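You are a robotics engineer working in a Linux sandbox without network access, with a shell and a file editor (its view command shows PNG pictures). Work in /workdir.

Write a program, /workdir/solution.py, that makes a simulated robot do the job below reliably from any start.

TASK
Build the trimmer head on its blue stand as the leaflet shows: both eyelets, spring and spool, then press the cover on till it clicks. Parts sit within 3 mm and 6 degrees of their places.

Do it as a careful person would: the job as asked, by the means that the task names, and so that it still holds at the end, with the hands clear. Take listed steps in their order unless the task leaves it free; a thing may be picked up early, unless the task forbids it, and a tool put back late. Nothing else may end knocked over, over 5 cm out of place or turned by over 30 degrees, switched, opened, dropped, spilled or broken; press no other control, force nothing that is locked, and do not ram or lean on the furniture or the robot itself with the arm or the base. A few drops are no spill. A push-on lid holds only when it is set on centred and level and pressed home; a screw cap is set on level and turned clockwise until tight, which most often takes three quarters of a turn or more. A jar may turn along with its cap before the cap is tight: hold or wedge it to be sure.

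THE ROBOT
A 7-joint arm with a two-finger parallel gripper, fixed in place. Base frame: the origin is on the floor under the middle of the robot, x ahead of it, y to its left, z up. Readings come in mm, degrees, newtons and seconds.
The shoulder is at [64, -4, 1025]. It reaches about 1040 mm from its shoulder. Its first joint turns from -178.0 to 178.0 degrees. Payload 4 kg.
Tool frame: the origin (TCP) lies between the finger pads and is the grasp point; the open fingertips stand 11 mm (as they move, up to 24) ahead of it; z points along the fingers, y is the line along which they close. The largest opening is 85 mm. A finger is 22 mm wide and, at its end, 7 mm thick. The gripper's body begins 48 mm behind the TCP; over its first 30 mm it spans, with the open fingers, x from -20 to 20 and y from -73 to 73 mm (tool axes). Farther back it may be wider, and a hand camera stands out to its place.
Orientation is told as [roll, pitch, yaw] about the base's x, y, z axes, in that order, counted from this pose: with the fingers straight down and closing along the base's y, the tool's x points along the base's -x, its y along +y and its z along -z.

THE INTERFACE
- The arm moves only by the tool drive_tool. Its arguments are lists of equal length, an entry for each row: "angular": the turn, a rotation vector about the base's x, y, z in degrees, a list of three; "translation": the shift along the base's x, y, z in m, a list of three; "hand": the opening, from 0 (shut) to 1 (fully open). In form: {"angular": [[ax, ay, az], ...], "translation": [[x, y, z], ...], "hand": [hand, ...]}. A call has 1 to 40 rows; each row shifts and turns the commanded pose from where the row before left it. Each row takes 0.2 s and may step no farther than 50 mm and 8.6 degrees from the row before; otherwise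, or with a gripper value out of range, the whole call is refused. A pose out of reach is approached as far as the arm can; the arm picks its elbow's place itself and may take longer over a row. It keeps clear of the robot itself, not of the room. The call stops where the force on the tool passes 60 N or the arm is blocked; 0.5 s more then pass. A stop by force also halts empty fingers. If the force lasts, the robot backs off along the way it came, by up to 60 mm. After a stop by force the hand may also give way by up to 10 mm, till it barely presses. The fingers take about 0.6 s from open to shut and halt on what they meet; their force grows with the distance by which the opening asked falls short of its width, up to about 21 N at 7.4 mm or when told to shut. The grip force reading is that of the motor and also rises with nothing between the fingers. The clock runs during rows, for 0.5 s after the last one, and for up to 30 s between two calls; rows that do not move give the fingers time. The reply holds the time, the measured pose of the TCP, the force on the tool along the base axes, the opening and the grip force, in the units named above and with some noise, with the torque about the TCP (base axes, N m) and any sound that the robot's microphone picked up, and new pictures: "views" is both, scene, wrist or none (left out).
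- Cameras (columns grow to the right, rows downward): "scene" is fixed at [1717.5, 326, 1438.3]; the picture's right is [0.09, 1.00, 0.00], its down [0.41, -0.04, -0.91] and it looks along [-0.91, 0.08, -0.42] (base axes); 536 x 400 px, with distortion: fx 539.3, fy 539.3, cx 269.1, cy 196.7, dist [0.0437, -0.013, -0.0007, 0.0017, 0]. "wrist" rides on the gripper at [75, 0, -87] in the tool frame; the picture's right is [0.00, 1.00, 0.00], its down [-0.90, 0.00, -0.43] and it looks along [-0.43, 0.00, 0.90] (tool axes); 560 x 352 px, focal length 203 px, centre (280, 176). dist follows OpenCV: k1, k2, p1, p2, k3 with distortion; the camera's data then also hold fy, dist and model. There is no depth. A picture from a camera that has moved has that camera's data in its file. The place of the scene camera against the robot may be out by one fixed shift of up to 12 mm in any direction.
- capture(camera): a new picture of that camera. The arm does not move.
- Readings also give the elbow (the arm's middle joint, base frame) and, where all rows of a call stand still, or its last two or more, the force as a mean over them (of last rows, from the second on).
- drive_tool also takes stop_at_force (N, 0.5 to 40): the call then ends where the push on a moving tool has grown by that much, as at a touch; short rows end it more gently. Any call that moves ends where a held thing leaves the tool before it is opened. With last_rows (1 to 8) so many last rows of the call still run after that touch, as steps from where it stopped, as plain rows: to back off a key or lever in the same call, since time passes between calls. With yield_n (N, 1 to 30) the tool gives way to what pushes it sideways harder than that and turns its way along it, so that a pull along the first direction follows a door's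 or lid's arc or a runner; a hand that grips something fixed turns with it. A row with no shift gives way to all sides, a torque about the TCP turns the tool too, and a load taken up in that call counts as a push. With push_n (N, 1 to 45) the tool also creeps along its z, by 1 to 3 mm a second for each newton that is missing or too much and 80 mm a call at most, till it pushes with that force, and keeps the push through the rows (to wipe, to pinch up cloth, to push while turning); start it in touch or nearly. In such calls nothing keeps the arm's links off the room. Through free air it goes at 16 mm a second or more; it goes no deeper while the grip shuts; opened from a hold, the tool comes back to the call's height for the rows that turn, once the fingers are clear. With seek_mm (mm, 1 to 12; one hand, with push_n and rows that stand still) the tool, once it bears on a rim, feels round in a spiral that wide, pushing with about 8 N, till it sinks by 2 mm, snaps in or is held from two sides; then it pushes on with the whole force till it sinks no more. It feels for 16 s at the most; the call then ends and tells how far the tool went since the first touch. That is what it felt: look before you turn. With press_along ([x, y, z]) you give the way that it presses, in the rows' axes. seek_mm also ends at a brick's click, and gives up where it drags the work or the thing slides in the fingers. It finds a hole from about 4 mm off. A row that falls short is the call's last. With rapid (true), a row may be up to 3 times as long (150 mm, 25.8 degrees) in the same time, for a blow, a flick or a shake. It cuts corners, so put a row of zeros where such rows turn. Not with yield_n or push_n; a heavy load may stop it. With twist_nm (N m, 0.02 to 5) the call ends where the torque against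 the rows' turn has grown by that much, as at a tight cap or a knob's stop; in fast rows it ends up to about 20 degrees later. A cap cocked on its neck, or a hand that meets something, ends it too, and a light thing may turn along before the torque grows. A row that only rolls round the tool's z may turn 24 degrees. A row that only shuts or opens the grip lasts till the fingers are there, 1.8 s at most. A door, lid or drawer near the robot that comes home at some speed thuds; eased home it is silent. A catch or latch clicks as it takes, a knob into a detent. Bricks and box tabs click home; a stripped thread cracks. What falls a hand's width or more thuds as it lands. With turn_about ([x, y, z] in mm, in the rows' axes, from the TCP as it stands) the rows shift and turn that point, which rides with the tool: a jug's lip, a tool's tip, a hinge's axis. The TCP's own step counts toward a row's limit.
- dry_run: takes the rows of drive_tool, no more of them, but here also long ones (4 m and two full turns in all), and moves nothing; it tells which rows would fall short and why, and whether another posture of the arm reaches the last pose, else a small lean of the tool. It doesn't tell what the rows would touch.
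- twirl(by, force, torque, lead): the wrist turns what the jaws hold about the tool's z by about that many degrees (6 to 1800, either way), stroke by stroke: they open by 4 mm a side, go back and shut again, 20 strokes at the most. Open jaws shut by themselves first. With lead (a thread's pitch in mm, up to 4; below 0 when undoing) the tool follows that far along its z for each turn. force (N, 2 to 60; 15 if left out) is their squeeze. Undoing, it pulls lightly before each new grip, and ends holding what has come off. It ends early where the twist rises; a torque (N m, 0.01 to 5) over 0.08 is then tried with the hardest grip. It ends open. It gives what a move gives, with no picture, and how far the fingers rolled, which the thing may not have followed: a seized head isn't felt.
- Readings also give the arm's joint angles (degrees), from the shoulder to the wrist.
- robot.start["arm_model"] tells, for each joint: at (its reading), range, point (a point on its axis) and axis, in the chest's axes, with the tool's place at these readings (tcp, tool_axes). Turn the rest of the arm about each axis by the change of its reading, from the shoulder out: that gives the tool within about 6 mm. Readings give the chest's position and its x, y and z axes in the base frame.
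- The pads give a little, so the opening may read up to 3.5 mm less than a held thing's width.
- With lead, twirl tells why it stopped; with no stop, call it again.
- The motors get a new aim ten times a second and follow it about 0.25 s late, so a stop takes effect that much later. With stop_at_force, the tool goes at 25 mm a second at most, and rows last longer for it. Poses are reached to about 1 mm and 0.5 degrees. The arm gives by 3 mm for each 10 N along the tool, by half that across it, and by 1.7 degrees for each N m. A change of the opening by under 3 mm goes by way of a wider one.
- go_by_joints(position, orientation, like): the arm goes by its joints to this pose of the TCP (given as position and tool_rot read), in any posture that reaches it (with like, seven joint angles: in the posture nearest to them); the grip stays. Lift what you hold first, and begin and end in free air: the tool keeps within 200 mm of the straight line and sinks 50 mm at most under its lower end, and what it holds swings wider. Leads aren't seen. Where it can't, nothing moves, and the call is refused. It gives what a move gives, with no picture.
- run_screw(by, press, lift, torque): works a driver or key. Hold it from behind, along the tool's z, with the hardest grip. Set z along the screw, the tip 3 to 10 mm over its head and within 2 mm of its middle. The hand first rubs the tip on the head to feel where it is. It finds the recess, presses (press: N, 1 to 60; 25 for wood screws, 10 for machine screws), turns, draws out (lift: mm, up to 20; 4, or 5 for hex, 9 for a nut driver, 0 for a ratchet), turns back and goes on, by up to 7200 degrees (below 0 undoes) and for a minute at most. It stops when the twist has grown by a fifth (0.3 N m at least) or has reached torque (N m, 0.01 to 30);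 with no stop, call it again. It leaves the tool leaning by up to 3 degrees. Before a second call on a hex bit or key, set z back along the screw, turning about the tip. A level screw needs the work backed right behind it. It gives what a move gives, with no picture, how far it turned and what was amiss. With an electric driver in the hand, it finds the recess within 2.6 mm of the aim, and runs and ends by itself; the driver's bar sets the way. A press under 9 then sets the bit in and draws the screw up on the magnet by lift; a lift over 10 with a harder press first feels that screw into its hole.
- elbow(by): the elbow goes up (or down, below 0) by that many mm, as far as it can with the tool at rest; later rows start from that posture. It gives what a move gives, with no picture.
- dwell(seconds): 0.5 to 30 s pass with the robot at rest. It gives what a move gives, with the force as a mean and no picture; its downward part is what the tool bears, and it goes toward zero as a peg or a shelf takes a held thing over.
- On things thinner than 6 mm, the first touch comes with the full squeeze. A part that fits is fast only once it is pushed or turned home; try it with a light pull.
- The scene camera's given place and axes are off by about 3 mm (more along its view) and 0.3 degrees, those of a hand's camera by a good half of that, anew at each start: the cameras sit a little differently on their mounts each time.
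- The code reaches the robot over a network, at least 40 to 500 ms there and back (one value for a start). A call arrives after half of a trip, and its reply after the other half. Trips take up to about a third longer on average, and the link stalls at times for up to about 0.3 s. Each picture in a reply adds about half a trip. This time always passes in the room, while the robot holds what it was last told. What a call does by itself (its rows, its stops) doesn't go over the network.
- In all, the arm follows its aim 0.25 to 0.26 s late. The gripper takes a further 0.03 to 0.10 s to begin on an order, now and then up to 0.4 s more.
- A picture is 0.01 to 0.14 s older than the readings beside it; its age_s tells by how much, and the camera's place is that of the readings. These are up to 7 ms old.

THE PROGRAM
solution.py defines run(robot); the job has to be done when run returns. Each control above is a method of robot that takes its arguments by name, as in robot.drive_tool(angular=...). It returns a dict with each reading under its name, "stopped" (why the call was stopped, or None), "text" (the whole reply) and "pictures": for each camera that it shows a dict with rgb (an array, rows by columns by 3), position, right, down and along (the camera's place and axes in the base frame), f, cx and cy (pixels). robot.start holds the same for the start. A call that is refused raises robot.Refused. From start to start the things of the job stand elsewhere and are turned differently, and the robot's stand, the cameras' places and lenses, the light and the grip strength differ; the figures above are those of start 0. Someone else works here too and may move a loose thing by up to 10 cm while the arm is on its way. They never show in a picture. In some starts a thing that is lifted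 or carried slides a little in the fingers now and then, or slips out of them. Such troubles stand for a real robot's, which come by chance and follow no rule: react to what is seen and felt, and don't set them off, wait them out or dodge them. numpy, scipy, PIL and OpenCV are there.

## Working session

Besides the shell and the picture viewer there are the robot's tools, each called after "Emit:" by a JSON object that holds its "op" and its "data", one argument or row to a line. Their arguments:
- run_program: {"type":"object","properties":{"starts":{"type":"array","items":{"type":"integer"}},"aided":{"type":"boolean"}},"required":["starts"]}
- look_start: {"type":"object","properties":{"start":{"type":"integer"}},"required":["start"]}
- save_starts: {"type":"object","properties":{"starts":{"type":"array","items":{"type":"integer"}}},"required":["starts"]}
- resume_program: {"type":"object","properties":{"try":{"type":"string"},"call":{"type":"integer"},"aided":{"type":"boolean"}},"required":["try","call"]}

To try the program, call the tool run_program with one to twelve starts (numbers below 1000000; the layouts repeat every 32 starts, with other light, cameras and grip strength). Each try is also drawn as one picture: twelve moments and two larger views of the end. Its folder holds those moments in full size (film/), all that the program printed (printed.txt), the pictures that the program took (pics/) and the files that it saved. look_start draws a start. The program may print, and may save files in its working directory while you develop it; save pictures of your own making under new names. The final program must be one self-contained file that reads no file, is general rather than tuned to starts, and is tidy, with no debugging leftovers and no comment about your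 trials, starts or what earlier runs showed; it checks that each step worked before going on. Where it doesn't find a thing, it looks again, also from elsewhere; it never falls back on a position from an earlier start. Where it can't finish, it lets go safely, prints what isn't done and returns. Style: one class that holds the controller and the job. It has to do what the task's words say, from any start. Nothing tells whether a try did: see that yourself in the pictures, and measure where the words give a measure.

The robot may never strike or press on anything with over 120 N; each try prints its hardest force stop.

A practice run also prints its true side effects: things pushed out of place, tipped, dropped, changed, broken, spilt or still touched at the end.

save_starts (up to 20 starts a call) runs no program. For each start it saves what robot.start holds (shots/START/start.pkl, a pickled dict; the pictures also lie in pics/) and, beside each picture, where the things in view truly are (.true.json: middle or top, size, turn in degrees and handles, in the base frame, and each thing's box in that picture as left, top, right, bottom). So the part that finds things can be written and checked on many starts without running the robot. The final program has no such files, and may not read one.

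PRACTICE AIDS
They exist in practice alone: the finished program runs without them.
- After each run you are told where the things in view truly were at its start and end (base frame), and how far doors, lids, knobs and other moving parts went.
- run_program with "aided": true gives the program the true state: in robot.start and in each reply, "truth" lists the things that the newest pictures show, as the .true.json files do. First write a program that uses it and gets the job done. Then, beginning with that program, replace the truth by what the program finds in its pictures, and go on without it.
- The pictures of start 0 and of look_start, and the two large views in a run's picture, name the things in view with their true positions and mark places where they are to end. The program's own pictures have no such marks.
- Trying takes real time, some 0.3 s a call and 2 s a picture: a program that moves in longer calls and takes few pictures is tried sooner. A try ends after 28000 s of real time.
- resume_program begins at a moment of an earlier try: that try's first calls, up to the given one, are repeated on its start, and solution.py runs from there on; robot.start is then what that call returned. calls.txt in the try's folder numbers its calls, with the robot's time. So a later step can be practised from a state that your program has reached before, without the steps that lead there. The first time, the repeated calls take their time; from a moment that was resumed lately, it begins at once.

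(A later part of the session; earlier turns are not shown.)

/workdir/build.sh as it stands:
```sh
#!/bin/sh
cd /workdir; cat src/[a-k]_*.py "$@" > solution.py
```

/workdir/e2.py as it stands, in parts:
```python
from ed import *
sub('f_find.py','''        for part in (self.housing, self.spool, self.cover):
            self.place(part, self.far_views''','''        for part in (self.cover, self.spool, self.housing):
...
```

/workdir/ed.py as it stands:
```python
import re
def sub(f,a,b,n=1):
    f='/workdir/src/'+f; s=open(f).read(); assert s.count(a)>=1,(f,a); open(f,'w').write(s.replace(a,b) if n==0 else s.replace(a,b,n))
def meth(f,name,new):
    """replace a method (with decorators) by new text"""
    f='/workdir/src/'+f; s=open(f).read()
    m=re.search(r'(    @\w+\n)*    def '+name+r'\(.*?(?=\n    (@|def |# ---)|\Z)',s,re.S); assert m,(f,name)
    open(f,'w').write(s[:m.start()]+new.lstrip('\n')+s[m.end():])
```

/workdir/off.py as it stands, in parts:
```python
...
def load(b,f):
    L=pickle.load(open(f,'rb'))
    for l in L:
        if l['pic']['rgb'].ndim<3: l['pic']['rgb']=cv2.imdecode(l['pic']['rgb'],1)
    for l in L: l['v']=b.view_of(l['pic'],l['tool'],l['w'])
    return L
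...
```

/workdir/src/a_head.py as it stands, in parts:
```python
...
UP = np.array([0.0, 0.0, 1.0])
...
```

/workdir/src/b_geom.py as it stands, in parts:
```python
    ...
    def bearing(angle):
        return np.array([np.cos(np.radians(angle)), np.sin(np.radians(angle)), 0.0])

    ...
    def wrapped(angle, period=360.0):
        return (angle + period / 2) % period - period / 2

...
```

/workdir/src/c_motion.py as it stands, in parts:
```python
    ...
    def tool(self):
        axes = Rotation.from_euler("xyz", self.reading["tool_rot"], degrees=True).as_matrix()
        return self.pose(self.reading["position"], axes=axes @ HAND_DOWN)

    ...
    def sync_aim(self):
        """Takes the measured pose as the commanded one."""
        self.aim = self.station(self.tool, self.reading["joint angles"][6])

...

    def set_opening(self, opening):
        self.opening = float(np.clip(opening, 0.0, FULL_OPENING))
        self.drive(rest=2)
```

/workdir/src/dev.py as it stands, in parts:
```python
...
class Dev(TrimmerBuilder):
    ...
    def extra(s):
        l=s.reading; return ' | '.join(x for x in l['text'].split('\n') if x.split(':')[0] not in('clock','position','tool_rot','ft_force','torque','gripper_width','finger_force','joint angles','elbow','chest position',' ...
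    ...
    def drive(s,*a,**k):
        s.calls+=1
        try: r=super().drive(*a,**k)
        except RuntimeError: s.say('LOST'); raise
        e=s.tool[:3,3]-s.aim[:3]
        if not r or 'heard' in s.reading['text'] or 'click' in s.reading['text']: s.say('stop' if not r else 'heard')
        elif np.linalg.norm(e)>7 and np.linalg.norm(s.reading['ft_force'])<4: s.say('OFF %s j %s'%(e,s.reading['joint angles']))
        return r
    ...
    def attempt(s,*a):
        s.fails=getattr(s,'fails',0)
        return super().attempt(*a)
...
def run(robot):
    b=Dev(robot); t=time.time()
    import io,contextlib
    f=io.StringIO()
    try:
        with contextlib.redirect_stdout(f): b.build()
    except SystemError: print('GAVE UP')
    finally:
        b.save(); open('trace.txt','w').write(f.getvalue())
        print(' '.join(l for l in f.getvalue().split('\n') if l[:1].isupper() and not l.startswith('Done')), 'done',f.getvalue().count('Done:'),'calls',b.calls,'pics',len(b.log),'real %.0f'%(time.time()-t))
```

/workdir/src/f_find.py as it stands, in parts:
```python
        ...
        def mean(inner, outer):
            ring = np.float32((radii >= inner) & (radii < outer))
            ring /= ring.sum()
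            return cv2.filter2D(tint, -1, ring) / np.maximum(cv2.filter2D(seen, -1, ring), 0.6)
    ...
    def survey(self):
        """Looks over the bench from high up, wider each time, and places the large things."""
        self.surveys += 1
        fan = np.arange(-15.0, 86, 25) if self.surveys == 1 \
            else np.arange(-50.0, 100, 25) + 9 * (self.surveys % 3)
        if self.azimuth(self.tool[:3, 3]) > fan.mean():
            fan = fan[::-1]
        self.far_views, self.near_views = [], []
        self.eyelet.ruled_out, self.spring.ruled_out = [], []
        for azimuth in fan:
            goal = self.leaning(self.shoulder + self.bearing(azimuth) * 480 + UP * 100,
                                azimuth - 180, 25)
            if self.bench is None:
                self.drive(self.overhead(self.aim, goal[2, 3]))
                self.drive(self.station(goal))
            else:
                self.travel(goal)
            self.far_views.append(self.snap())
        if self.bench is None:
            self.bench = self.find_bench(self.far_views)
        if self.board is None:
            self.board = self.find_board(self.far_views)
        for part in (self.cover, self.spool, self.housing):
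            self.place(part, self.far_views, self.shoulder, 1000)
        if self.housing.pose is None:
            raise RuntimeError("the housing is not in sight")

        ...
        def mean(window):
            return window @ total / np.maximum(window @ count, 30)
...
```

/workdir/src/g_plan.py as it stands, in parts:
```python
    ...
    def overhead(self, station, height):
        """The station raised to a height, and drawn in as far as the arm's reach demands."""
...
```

```bash
cd /workdir && cat > e1.py <<'E'
from ed import *
sub('c_motion.py','''    def set_opening(self, opening):''','''    def straighten(self):
        """Brings an elbow that has swung aside back up; else joint 1 may run into its end."""
        if abs(self.reading["joint angles"][2]) < 20:
            return
        for _ in range(10):
            if self.drive(self.overhead(self.aim, self.shoulder[2] + 120)):
                break
        for turn in (0, 20, -20, 40):
            azimuth = float(np.clip(self.azimuth(self.aim[:3]), -15, 45) + turn)
            try:
                self.reading = self.robot.go_by_joints(
                    position=(self.shoulder + self.bearing(azimuth) * 440 + UP * 120).tolist(),
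                    orientation=[0, 0, self.wrapped(azimuth - 180)],
                    like=[azimuth, 20, 0, 70, 0, 90, 0])
            except self.robot.Refused:
                continue
            self.sync_aim()
            return

    def set_opening(self, opening):''')
sub('f_find.py','''        self.surveys += 1
''','''        self.surveys += 1
        self.straighten()
''')
E
python e1.py; cat > src/exp6.py <<'E'

# practice only: posture, survey and measuring
_st=Dev.straighten
def st(s):
    a=s.reading['joint angles']; _st(s); print('Posture',a,'->',s.reading['joint angles'],s.extra())
Dev.straighten=st
def build(s):
    s.attempt(s.calibrate); print('End',s.reading['joint angles'])
Dev.build=build
E
./build.sh src/dev.py src/exp6.py
```

```text
(no output)
```

Emit:
{"op": "save_starts", "data": {
  "starts": [160,161,162,163,164,165,166,167,168,169,170,171,172,173,174,175,192,193,194,195]
}}

```text
shots/160: start.pkl, pics/000_scene.true.json, pics/000_wrist.true.json
shots/161: start.pkl, pics/000_scene.true.json, pics/000_wrist.true.json
shots/162: start.pkl, pics/000_scene.true.json, pics/000_wrist.true.json
shots/163: start.pkl, pics/000_scene.true.json, pics/000_wrist.true.json
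shots/164: start.pkl, pics/000_scene.true.json, pics/000_wrist.true.json
shots/165: start.pkl, pics/000_scene.true.json, pics/000_wrist.true.json
shots/166: start.pkl, pics/000_scene.true.json, pics/000_wrist.true.json
shots/167: start.pkl, pics/000_scene.true.json, pics/000_wrist.true.json
shots/168: start.pkl, pics/000_scene.true.json, pics/000_wrist.true.json
shots/169: start.pkl, pics/000_scene.true.json, pics/000_wrist.true.json
shots/170: start.pkl, pics/000_scene.true.json, pics/000_wrist.true.json
shots/171: start.pkl, pics/000_scene.true.json, pics/000_wrist.true.json
shots/172: start.pkl, pics/000_scene.true.json, pics/000_wrist.true.json
shots/173: start.pkl, pics/000_scene.true.json, pics/000_wrist.true.json
shots/174: start.pkl, pics/000_scene.true.json, pics/000_wrist.true.json
shots/175: start.pkl, pics/000_scene.true.json, pics/000_wrist.true.json
shots/192: start.pkl, pics/000_scene.true.json, pics/000_wrist.true.json
shots/193: start.pkl, pics/000_scene.true.json, pics/000_wrist.true.json
shots/194: start.pkl, pics/000_scene.true.json, pics/000_wrist.true.json
shots/195: start.pkl, pics/000_scene.true.json, pics/000_wrist.true.json
```

Emit:
{"op": "save_starts", "data": {
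  "starts": [196,197,198,199,200,201,202,203,204,205,206,207,224,225,226,227,228,229,230,231]
}}

```text
shots/196: start.pkl, pics/000_scene.true.json, pics/000_wrist.true.json
shots/197: start.pkl, pics/000_scene.true.json, pics/000_wrist.true.json
shots/198: start.pkl, pics/000_scene.true.json, pics/000_wrist.true.json
shots/199: start.pkl, pics/000_scene.true.json, pics/000_wrist.true.json
shots/200: start.pkl, pics/000_scene.true.json, pics/000_wrist.true.json
shots/201: start.pkl, pics/000_scene.true.json, pics/000_wrist.true.json
shots/202: start.pkl, pics/000_scene.true.json, pics/000_wrist.true.json
shots/203: start.pkl, pics/000_scene.true.json, pics/000_wrist.true.json
shots/204: start.pkl, pics/000_scene.true.json, pics/000_wrist.true.json
shots/205: start.pkl, pics/000_scene.true.json, pics/000_wrist.true.json
shots/206: start.pkl, pics/000_scene.true.json, pics/000_wrist.true.json
shots/207: start.pkl, pics/000_scene.true.json, pics/000_wrist.true.json
shots/224: start.pkl, pics/000_scene.true.json, pics/000_wrist.true.json
shots/225: start.pkl, pics/000_scene.true.json, pics/000_wrist.true.json
shots/226: start.pkl, pics/000_scene.true.json, pics/000_wrist.true.json
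shots/227: start.pkl, pics/000_scene.true.json, pics/000_wrist.true.json
shots/228: start.pkl, pics/000_scene.true.json, pics/000_wrist.true.json
shots/229: start.pkl, pics/000_scene.true.json, pics/000_wrist.true.json
shots/230: start.pkl, pics/000_scene.true.json, pics/000_wrist.true.json
shots/231: start.pkl, pics/000_scene.true.json, pics/000_wrist.true.json
```

```bash
cd /workdir && python - <<'E'
import pickle,glob,numpy as np
P=[];B=[]
for f in sorted(glob.glob('shots/*/start.pkl'),key=lambda f:int(f.split('/')[1])):
    s=pickle.load(open(f,'rb')); n=int(f.split('/')[1]); j=s['joint angles']; P.append(s['position']+s['tool_rot']+[s['gripper_width']]+s['chest position']+[s['pictures']['wrist']['f'],s['pictures']['wrist']['cx'],s['pictures']['wrist']['cy']]+j)
    im=s['pictures']['wrist']['rgb'].astype(float); B.append((round(im.mean()),n,np.round(im.mean((0,1))/im.mean(),2).tolist()))
    if n>=160 and (abs(j[2])>40 or j[1]<0): print(n,j,s['position'])
np.set_printoptions(precision=1,suppress=True,linewidth=200)
print(np.min(P,0));print(np.max(P,0)); B.sort(); print(B[:5],B[-5:]); B.sort(key=lambda b:b[2][0]-b[2][2]); print(B[:3],B[-3:])
E
```

```text
163 [-41.5, 26.3, -71.0, 86.0, 24.8, 85.3, 150.3] [458.6, 33.6, 1072.3]
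167 [-11.2, 16.3, -44.1, 81.1, 11.3, 87.1, 147.7] [431.8, 144.9, 1105.4]
170 [46.5, 34.5, 92.3, 92.1, -34.5, 89.6, -133.3] [456.5, -56.2, 1052.6]
171 [53.4, 35.2, 95.1, 89.7, -35.1, 93.2, -139.3] [459.8, -8.8, 1069.5]
199 [-21.8, 13.0, -55.2, 82.3, 10.7, 90.2, 147.4] [401.6, 134.4, 1128.6]
202 [-41.9, 27.5, -78.6, 87.3, 27.0, 87.1, 143.3] [442.3, 58.9, 1078.8]
204 [44.6, 31.6, 95.1, 78.6, -32.3, 102.3, -136.3] [455.9, -58.6, 1134.2]
228 [46.9, 32.4, 94.8, 83.0, -32.7, 98.4, -136.6] [457.3, -49.5, 1109.7]
[  71.3 -254.4 1051.2    0.    -0.1   -0.1   84.8   -0.3   -0.2 1024.6  202.7  280.   176.   -52.3  -35.3  -95.9   64.3  -35.1   76.8 -168.3]
[ 524.3  438.6 1160.9    0.1    0.     0.1   85.6    0.3    0.3 1025.   202.7  280.   176.   110.4   35.2   95.1   93.3   32.6  102.7  151.3]
[(60, 168, [1.15, 0.97, 0.88]), (75, 15, [0.97, 1.0, 1.04]), (75, 165, [1.06, 1.02, 0.92]), (77, 133, [1.14, 1.01, 0.85]), (78, 13, [1.06, 1.0, 0.94])] [(104, 163, [1.05, 1.0, 0.95]), (106, 142, [1.1, 1.01, 0.9]), (106, 203, [1.04, 1.03, 0.93]), (108, 3, [1.01, 1.02, 0.98]), (113, 162, [1.05, 1.0, 0.94])]
[(75, 15, [0.97, 1.0, 1.04]), (104, 7, [0.99, 1.02, 1.0]), (86, 1, [1.01, 1.0, 0.99])] [(99, 10, [1.13, 1.01, 0.86]), (84, 129, [1.14, 1.01, 0.86]), (77, 133, [1.14, 1.01, 0.85])]
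```

Emit:
{"op": "run_program", "data": {
  "starts": [101,105,129,171,168,162],
  "aided": true
}}

```text
start 101: the program ran to its end; ended at 100 s after 44 calls; force stops 0; side effects: none; picture: runs/024_start101/film.png
truly, at the start (base frame, mm): trimmer head stand middle [561.0, 307.0, 846.0], turned 138.0 degrees; line eyelet middle [703.0, 256.0, 809.0], turned -141.0 degrees; line eyelet middle [617.0, 207.0, 809.0], turned -173.0 degrees; feed spring middle [921.0, 48.0, 811.0], turned -66.0 degrees; line spool middle [722.0, 115.0, 835.0], turned -77.0 degrees; head cover middle [815.0, -6.0, 823.0], turned -35.0 degrees
truly, at the end (base frame, mm): trimmer head stand middle [561.0, 307.0, 846.0], turned 138.0 degrees; line eyelet middle [703.0, 256.0, 809.0], turned -141.0 degrees; line eyelet middle [617.0, 207.0, 809.0], turned -173.0 degrees; feed spring middle [921.0, 48.0, 811.0], turned -66.0 degrees; line spool middle [722.0, 115.0, 835.0], turned -77.0 degrees; head cover middle [815.0, -6.0, 823.0], turned -35.0 degrees; file handle middle [784.0, 345.0, 814.0], turned -48.0 degrees; filing kit lid middle [799.0, 300.0, 826.0], turned to -0.0 degrees (shut 0.0, open 120.0); filing kit pack middle [799.0, 300.0, 808.0], turned -47.0 degrees; round file middle [835.0, 324.0, 812.0], turned 133.0 degrees; round file middle [841.0, 329.0, 812.0], turned 133.0 degrees; flat file middle [851.0, 330.0, 817.0], turned -47.0 degrees; depth gauge middle [838.0, 252.0, 805.0], turned -45.0 degrees; left guide roller middle [851.0, 280.0, 809.0], turned to -36000.0 degrees (shut -36000.0, open 36000.0); roller guide middle [860.0, 270.0, 808.0], turned -47.0 degrees; right guide roller middle [870.0, 259.0, 809.0], turned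 to -36000.0 degrees (shut -36000.0, open 36000.0)
truly, parts that move: filing kit lid turns from 0 (shut) to 120 (open) degrees: -0 at the start, -0 to -0 on the way, -0 at the end; left guide roller turns from -36000 (shut) to 36000 (open) degrees: -36000 at the start, -36000 to -36000 on the way, -36000 at the end; right guide roller turns from -36000 (shut) to 36000 (open) degrees: -36000 at the start, -36000 to -36000 on the way, -36000 at the end
Posture [107.5, -35.3, 65.4, 91.4, 32.6, 102.7, 141.2] -> [-4.1, 17.5, 2.0, 67.4, -0.7, 95.2, 0.7]  End [40.0, 30.9, 11.8, 86.7, -5.9, 39.6, -130.9] done 0 calls 43 pics 13 real 128

start 105: the program ran to its end; ended at 93 s after 43 calls; force stops 0; side effects: none; picture: runs/024_start105/film.png
truly, at the start (base frame, mm): trimmer head stand middle [469.0, 419.0, 846.0], turned 7.0 degrees; line eyelet middle [502.0, 216.0, 809.0], turned -69.0 degrees; line eyelet middle [564.0, 226.0, 813.0], turned 77.0 degrees; feed spring middle [706.0, 85.0, 815.0], turned 166.0 degrees; line spool middle [620.0, 285.0, 835.0], turned 56.0 degrees; head cover middle [825.0, 131.0, 821.0], turned 44.0 degrees
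truly, at the end (base frame, mm): trimmer head stand middle [469.0, 419.0, 846.0], turned 7.0 degrees; line eyelet middle [502.0, 216.0, 809.0], turned -69.0 degrees; line eyelet middle [564.0, 226.0, 813.0], turned 77.0 degrees; feed spring middle [706.0, 85.0, 815.0], turned 166.0 degrees; line spool middle [620.0, 285.0, 835.0], turned 56.0 degrees; head cover middle [825.0, 131.0, 821.0], turned 44.0 degrees; file handle middle [714.0, 486.0, 814.0], turned -48.0 degrees; filing kit lid middle [728.0, 441.0, 826.0], turned to -0.0 degrees (shut 0.0, open 120.0); filing kit pack middle [728.0, 442.0, 808.0], turned -47.0 degrees; round file middle [765.0, 465.0, 812.0], turned 133.0 degrees; round file middle [770.0, 471.0, 812.0], turned 133.0 degrees; flat file middle [780.0, 472.0, 817.0], turned -47.0 degrees; depth gauge middle [767.0, 393.0, 805.0], turned -45.0 degrees; left guide roller middle [780.0, 421.0, 809.0], turned to -36000.0 degrees (shut -36000.0, open 36000.0); roller guide middle [789.0, 411.0, 808.0], turned -47.0 degrees; blue head parts tray middle [678.0, 207.0, 810.0], turned -42.0 degrees
truly, parts that move: filing kit lid turns from 0 (shut) to 120 (open) degrees: -0 at the start, -0 to -0 on the way, -0 at the end; left guide roller turns from -36000 (shut) to 36000 (open) degrees: -36000 at the start, -36000 to -36000 on the way, -36000 at the end; right guide roller turns from -36000 (shut) to 36000 (open) degrees: -36000 at the start, -36000 to -36000 on the way, -36000 at the end
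Posture [110.4, -31.3, 67.5, 88.9, 29.4, 102.4, 140.7] -> [0.8, 17.4, 0.7, 67.4, -0.1, 95.1, 0.1]  End [51.8, 30.2, 7.8, 86.8, -2.2, 39.7, -133.7] done 0 calls 42 pics 13 real 122

start 129: the program ran to its end; ended at 123 s after 61 calls; force stops 0; side effects: none; picture: runs/024_start129/film.png
truly, at the start (base frame, mm): trimmer head stand middle [371.0, 366.0, 846.0], turned 34.0 degrees; line eyelet middle [530.0, 99.0, 809.0], turned -83.0 degrees; line eyelet middle [622.0, 70.0, 813.0], turned 40.0 degrees; feed spring middle [424.0, 214.0, 811.0], turned 103.0 degrees; line spool middle [530.0, 225.0, 835.0], turned -35.0 degrees; head cover middle [735.0, 158.0, 822.0], turned 107.0 degrees; blue head parts tray middle [605.0, 202.0, 810.0], turned -45.0 degrees
truly, at the end (base frame, mm): trimmer head stand middle [440.0, 416.0, 846.0], turned 34.0 degrees; line eyelet middle [530.0, 99.0, 809.0], turned -83.0 degrees; line eyelet middle [622.0, 70.0, 813.0], turned 40.0 degrees; feed spring middle [424.0, 214.0, 811.0], turned 103.0 degrees; line spool middle [530.0, 225.0, 835.0], turned -35.0 degrees; head cover middle [735.0, 158.0, 822.0], turned 107.0 degrees; filing kit lid middle [657.0, 441.0, 826.0], turned to -0.0 degrees (shut 0.0, open 120.0); file handle middle [643.0, 486.0, 814.0], turned -48.0 degrees; filing kit pack middle [658.0, 441.0, 808.0], turned -48.0 degrees; round file middle [694.0, 465.0, 812.0], turned 133.0 degrees; round file middle [700.0, 470.0, 812.0], turned 132.0 degrees; flat file middle [710.0, 471.0, 817.0], turned -48.0 degrees; depth gauge middle [697.0, 393.0, 805.0], turned -45.0 degrees; left guide roller middle [709.0, 421.0, 809.0], turned to -36000.0 degrees (shut -36000.0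, open 36000.0); roller guide middle [719.0, 411.0, 808.0], turned -48.0 degrees; right guide roller middle [728.0, 400.0, 809.0], turned to -36000.0 degrees (shut -36000.0, open 36000.0)
truly, parts that move: filing kit lid turns from 0 (shut) to 120 (open) degrees: -0 at the start, -0 to -0 on the way, -0 at the end; left guide roller turns from -36000 (shut) to 36000 (open) degrees: -36000 at the start, -36000 to -36000 on the way, -36000 at the end; right guide roller turns from -36000 (shut) to 36000 (open) degrees: -36000 at the start, -36000 to -36000 on the way, -36000 at the end
Posture [-52.3, 20.0, -95.9, 83.3, 20.1, 98.4, 139.0] -> [15.2, 17.8, -2.1, 66.9, 0.5, 95.6, -0.1]  End [67.9, 29.1, 29.4, 91.5, -19.6, 40.0, -119.5] done 0 calls 60 pics 19 real 154

start 171: the program ran to its end; ended at 90 s after 44 calls; force stops 0; side effects: none; picture: runs/024_start171/film.png
truly, at the start (base frame, mm): trimmer head stand middle [530.0, 426.0, 846.0], turned -127.0 degrees; line eyelet middle [561.0, 248.0, 809.0], turned 24.0 degrees; line eyelet middle [652.0, 340.0, 809.0], turned -62.0 degrees; feed spring middle [616.0, 317.0, 811.0], turned 45.0 degrees; line spool middle [731.0, 218.0, 835.0], turned -134.0 degrees; head cover middle [807.0, 118.0, 823.0], turned -26.0 degrees; blue head parts tray middle [746.0, 202.0, 810.0], turned -45.0 degrees
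truly, at the end (base frame, mm): trimmer head stand middle [530.0, 426.0, 846.0], turned -127.0 degrees; line eyelet middle [652.0, 340.0, 809.0], turned -62.0 degrees; feed spring middle [616.0, 317.0, 811.0], turned 45.0 degrees; line spool middle [731.0, 218.0, 835.0], turned -134.0 degrees; head cover middle [807.0, 118.0, 823.0], turned -26.0 degrees; file handle middle [784.0, 486.0, 814.0], turned -48.0 degrees; filing kit lid middle [798.0, 441.0, 826.0], turned to -0.0 degrees (shut 0.0, open 120.0); filing kit pack middle [799.0, 442.0, 808.0], turned -47.0 degrees; round file middle [835.0, 465.0, 812.0], turned 133.0 degrees; round file middle [841.0, 471.0, 812.0], turned 133.0 degrees; flat file middle [851.0, 472.0, 817.0], turned -47.0 degrees; depth gauge middle [838.0, 393.0, 805.0], turned -45.0 degrees; left guide roller middle [851.0, 421.0, 809.0], turned to -36000.0 degrees (shut -36000.0, open 36000.0); trimmer head leaflet middle [292.0, 644.0, 933.0], turned -47.0 degrees; roller guide middle [860.0, 411.0, 808.0], turned -47.0 degrees; blue head parts tray middle [746.0, 202.0, 810.0], turned -45.0 degrees
truly, parts that move: filing kit lid turns from 0 (shut) to 120 (open) degrees: -0 at the start, -0 to -0 on the way, -0 at the end; left guide roller turns from -36000 (shut) to 36000 (open) degrees: -36000 at the start, -36000 to -36000 on the way, -36000 at the end; right guide roller turns from -36000 (shut) to 36000 (open) degrees: -36000 at the start, -36000 to -36000 on the way, -36000 at the end
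Posture [53.4, 35.2, 95.1, 89.7, -35.1, 93.2, -139.3] -> [-0.5, 17.7, 1.5, 67.2, -0.5, 95.3, 0.5]  End [46.5, 36.4, 6.4, 75.9, -2.6, 44.1, -133.4] done 0 calls 43 pics 13 real 107

start 168: the program ran to its end; ended at 146 s after 61 calls; force stops 0; side effects: none; picture: runs/024_start168/film.png
truly, at the start (base frame, mm): trimmer head stand middle [440.0, 422.0, 846.0], turned 135.0 degrees; line eyelet middle [646.0, 199.0, 813.0], turned 118.0 degrees; line eyelet middle [342.0, 379.0, 809.0], turned -115.0 degrees; feed spring middle [615.0, 73.0, 815.0], turned -23.0 degrees; line spool middle [578.0, 229.0, 835.0], turned -39.0 degrees; head cover middle [749.0, -9.0, 818.0], turned -52.0 degrees; trimmer head leaflet middle [170.0, 613.0, 933.0], turned -48.0 degrees
truly, at the end (base frame, mm): trimmer head stand middle [481.0, 390.0, 846.0], turned 135.0 degrees; line eyelet middle [646.0, 199.0, 813.0], turned 118.0 degrees; line eyelet middle [342.0, 379.0, 809.0], turned -115.0 degrees; feed spring middle [615.0, 73.0, 815.0], turned -23.0 degrees; line spool middle [578.0, 229.0, 835.0], turned -39.0 degrees; head cover middle [749.0, -9.0, 818.0], turned -52.0 degrees; file handle middle [678.0, 451.0, 814.0], turned -48.0 degrees; filing kit lid middle [692.0, 406.0, 826.0], turned to -0.0 degrees (shut 0.0, open 120.0); filing kit pack middle [693.0, 406.0, 808.0], turned -47.0 degrees; round file middle [729.0, 430.0, 812.0], turned 133.0 degrees; round file middle [735.0, 435.0, 812.0], turned 133.0 degrees; flat file middle [745.0, 436.0, 817.0], turned -47.0 degrees; depth gauge middle [732.0, 358.0, 805.0], turned -45.0 degrees; left guide roller middle [745.0, 386.0, 809.0], turned to -36000.0 degrees (shut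 -36000.0, open 36000.0); roller guide middle [754.0, 376.0, 808.0], turned -47.0 degrees; right guide roller middle [764.0, 365.0, 809.0], turned to -36000.0 degrees (shut -36000.0, open 36000.0)
truly, parts that move: filing kit lid turns from 0 (shut) to 120 (open) degrees: -0 at the start, -0 to -0 on the way, -0 at the end; left guide roller turns from -36000 (shut) to 36000 (open) degrees: -36000 at the start, -36000 to -36000 on the way, -36000 at the end; right guide roller turns from -36000 (shut) to 36000 (open) degrees: -36000 at the start, -36000 to -36000 on the way, -36000 at the end
Posture [71.2, 5.4, 0.0, 89.8, 0.0, 84.8, 108.8] -> [71.2, 5.4, 0.0, 89.8, 0.0, 84.8, 108.8]  End [70.9, 33.5, 44.2, 90.0, -34.2, 43.9, -108.5] done 0 calls 61 pics 19 real 152

start 162: the program ran to its end; ended at 90 s after 44 calls; force stops 0; side effects: none; picture: runs/024_start162/film.png
truly, at the start (base frame, mm): trimmer head stand middle [454.0, 398.0, 846.0], turned -139.0 degrees; line eyelet middle [520.0, 481.0, 809.0], turned 75.0 degrees; line eyelet middle [728.0, 293.0, 809.0], turned -66.0 degrees; feed spring middle [630.0, 201.0, 815.0], turned 71.0 degrees; line spool middle [612.0, 290.0, 835.0], turned -47.0 degrees; head cover middle [720.0, 170.0, 824.0], turned -47.0 degrees; blue head parts tray middle [649.0, 214.0, 810.0], turned -47.0 degrees; filing kit lid middle [728.0, 441.0, 826.0], turned to -0.0 degrees (shut 0.0, open 120.0); filing kit pack middle [728.0, 442.0, 808.0], turned -47.0 degrees; depth gauge middle [767.0, 393.0, 805.0], turned -45.0 degrees; file handle middle [714.0, 486.0, 814.0], turned -48.0 degrees; left guide roller middle [780.0, 421.0, 809.0], turned to -36000.0 degrees (shut -36000.0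, open 36000.0); roller guide middle [789.0, 411.0, 808.0], turned -47.0 degrees; round file middle [765.0, 465.0, 812.0], turned 133.0 degrees; right guide roller middle [799.0, 401.0, 809.0], turned to -36000.0 degrees (shut -36000.0, open 36000.0); round file middle [770.0, 471.0, 812.0], turned 133.0 degrees
truly, at the end (base frame, mm): trimmer head stand middle [454.0, 398.0, 846.0], turned -139.0 degrees; line eyelet middle [520.0, 481.0, 809.0], turned 75.0 degrees; line eyelet middle [728.0, 293.0, 809.0], turned -66.0 degrees; feed spring middle [630.0, 201.0, 815.0], turned 71.0 degrees; line spool middle [612.0, 290.0, 835.0], turned -47.0 degrees; head cover middle [720.0, 170.0, 824.0], turned -47.0 degrees; filing kit lid middle [728.0, 441.0, 826.0], turned to -0.0 degrees (shut 0.0, open 120.0); file handle middle [714.0, 486.0, 814.0], turned -48.0 degrees; filing kit pack middle [728.0, 442.0, 808.0], turned -47.0 degrees; blue head parts tray middle [649.0, 214.0, 810.0], turned -47.0 degrees; round file middle [765.0, 465.0, 812.0], turned 133.0 degrees; round file middle [770.0, 471.0, 812.0], turned 133.0 degrees; depth gauge middle [767.0, 393.0, 805.0], turned -45.0 degrees; flat file middle [780.0, 472.0, 817.0], turned -47.0 degrees; left guide roller middle [780.0, 421.0, 809.0], turned to -36000.0 degrees (shut -36000.0, open 36000.0); roller guide middle [789.0, 411.0, 808.0], turned -47.0 degrees
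truly, parts that move: filing kit lid turns from 0 (shut) to 120 (open) degrees: -0 at the start, -0 to -0 on the way, -0 at the end; left guide roller turns from -36000 (shut) to 36000 (open) degrees: -36000 at the start, -36000 to -36000 on the way, -36000 at the end; right guide roller turns from -36000 (shut) to 36000 (open) degrees: -36000 at the start, -36000 to -36000 on the way, -36000 at the end
Posture [19.4, 26.5, -21.0, 67.9, 9.2, 87.1, 141.2] -> [32.9, 17.5, 1.8, 67.2, -0.4, 95.2, 0.8]  End [66.3, 29.2, 30.5, 93.2, -21.5, 38.7, -117.4] done 0 calls 43 pics 13 real 112
```

```bash
cd /workdir && cat > e1.py <<'E'
from ed import *
sub('dev.py','''        e=s.tool[:3,3]-s.aim[:3]
''','''        e=s.tool[:3,3]-s.aim[:3]; s.j3=max(getattr(s,'j3',0),abs(s.reading['joint angles'][2])*(len(s.log)>0)); s.maxf=max(s.maxf,np.linalg.norm(s.reading['ft_force'])*(not s.latched))
''')
sub('dev.py',''''real %.0f'%(time.time()-t))''',''''real %.0f j3 %.0f F %.0f'%(time.time()-t,b.j3,b.maxf))''')
E
python e1.py; ./build.sh src/dev.py
```

```text
(no output)
```

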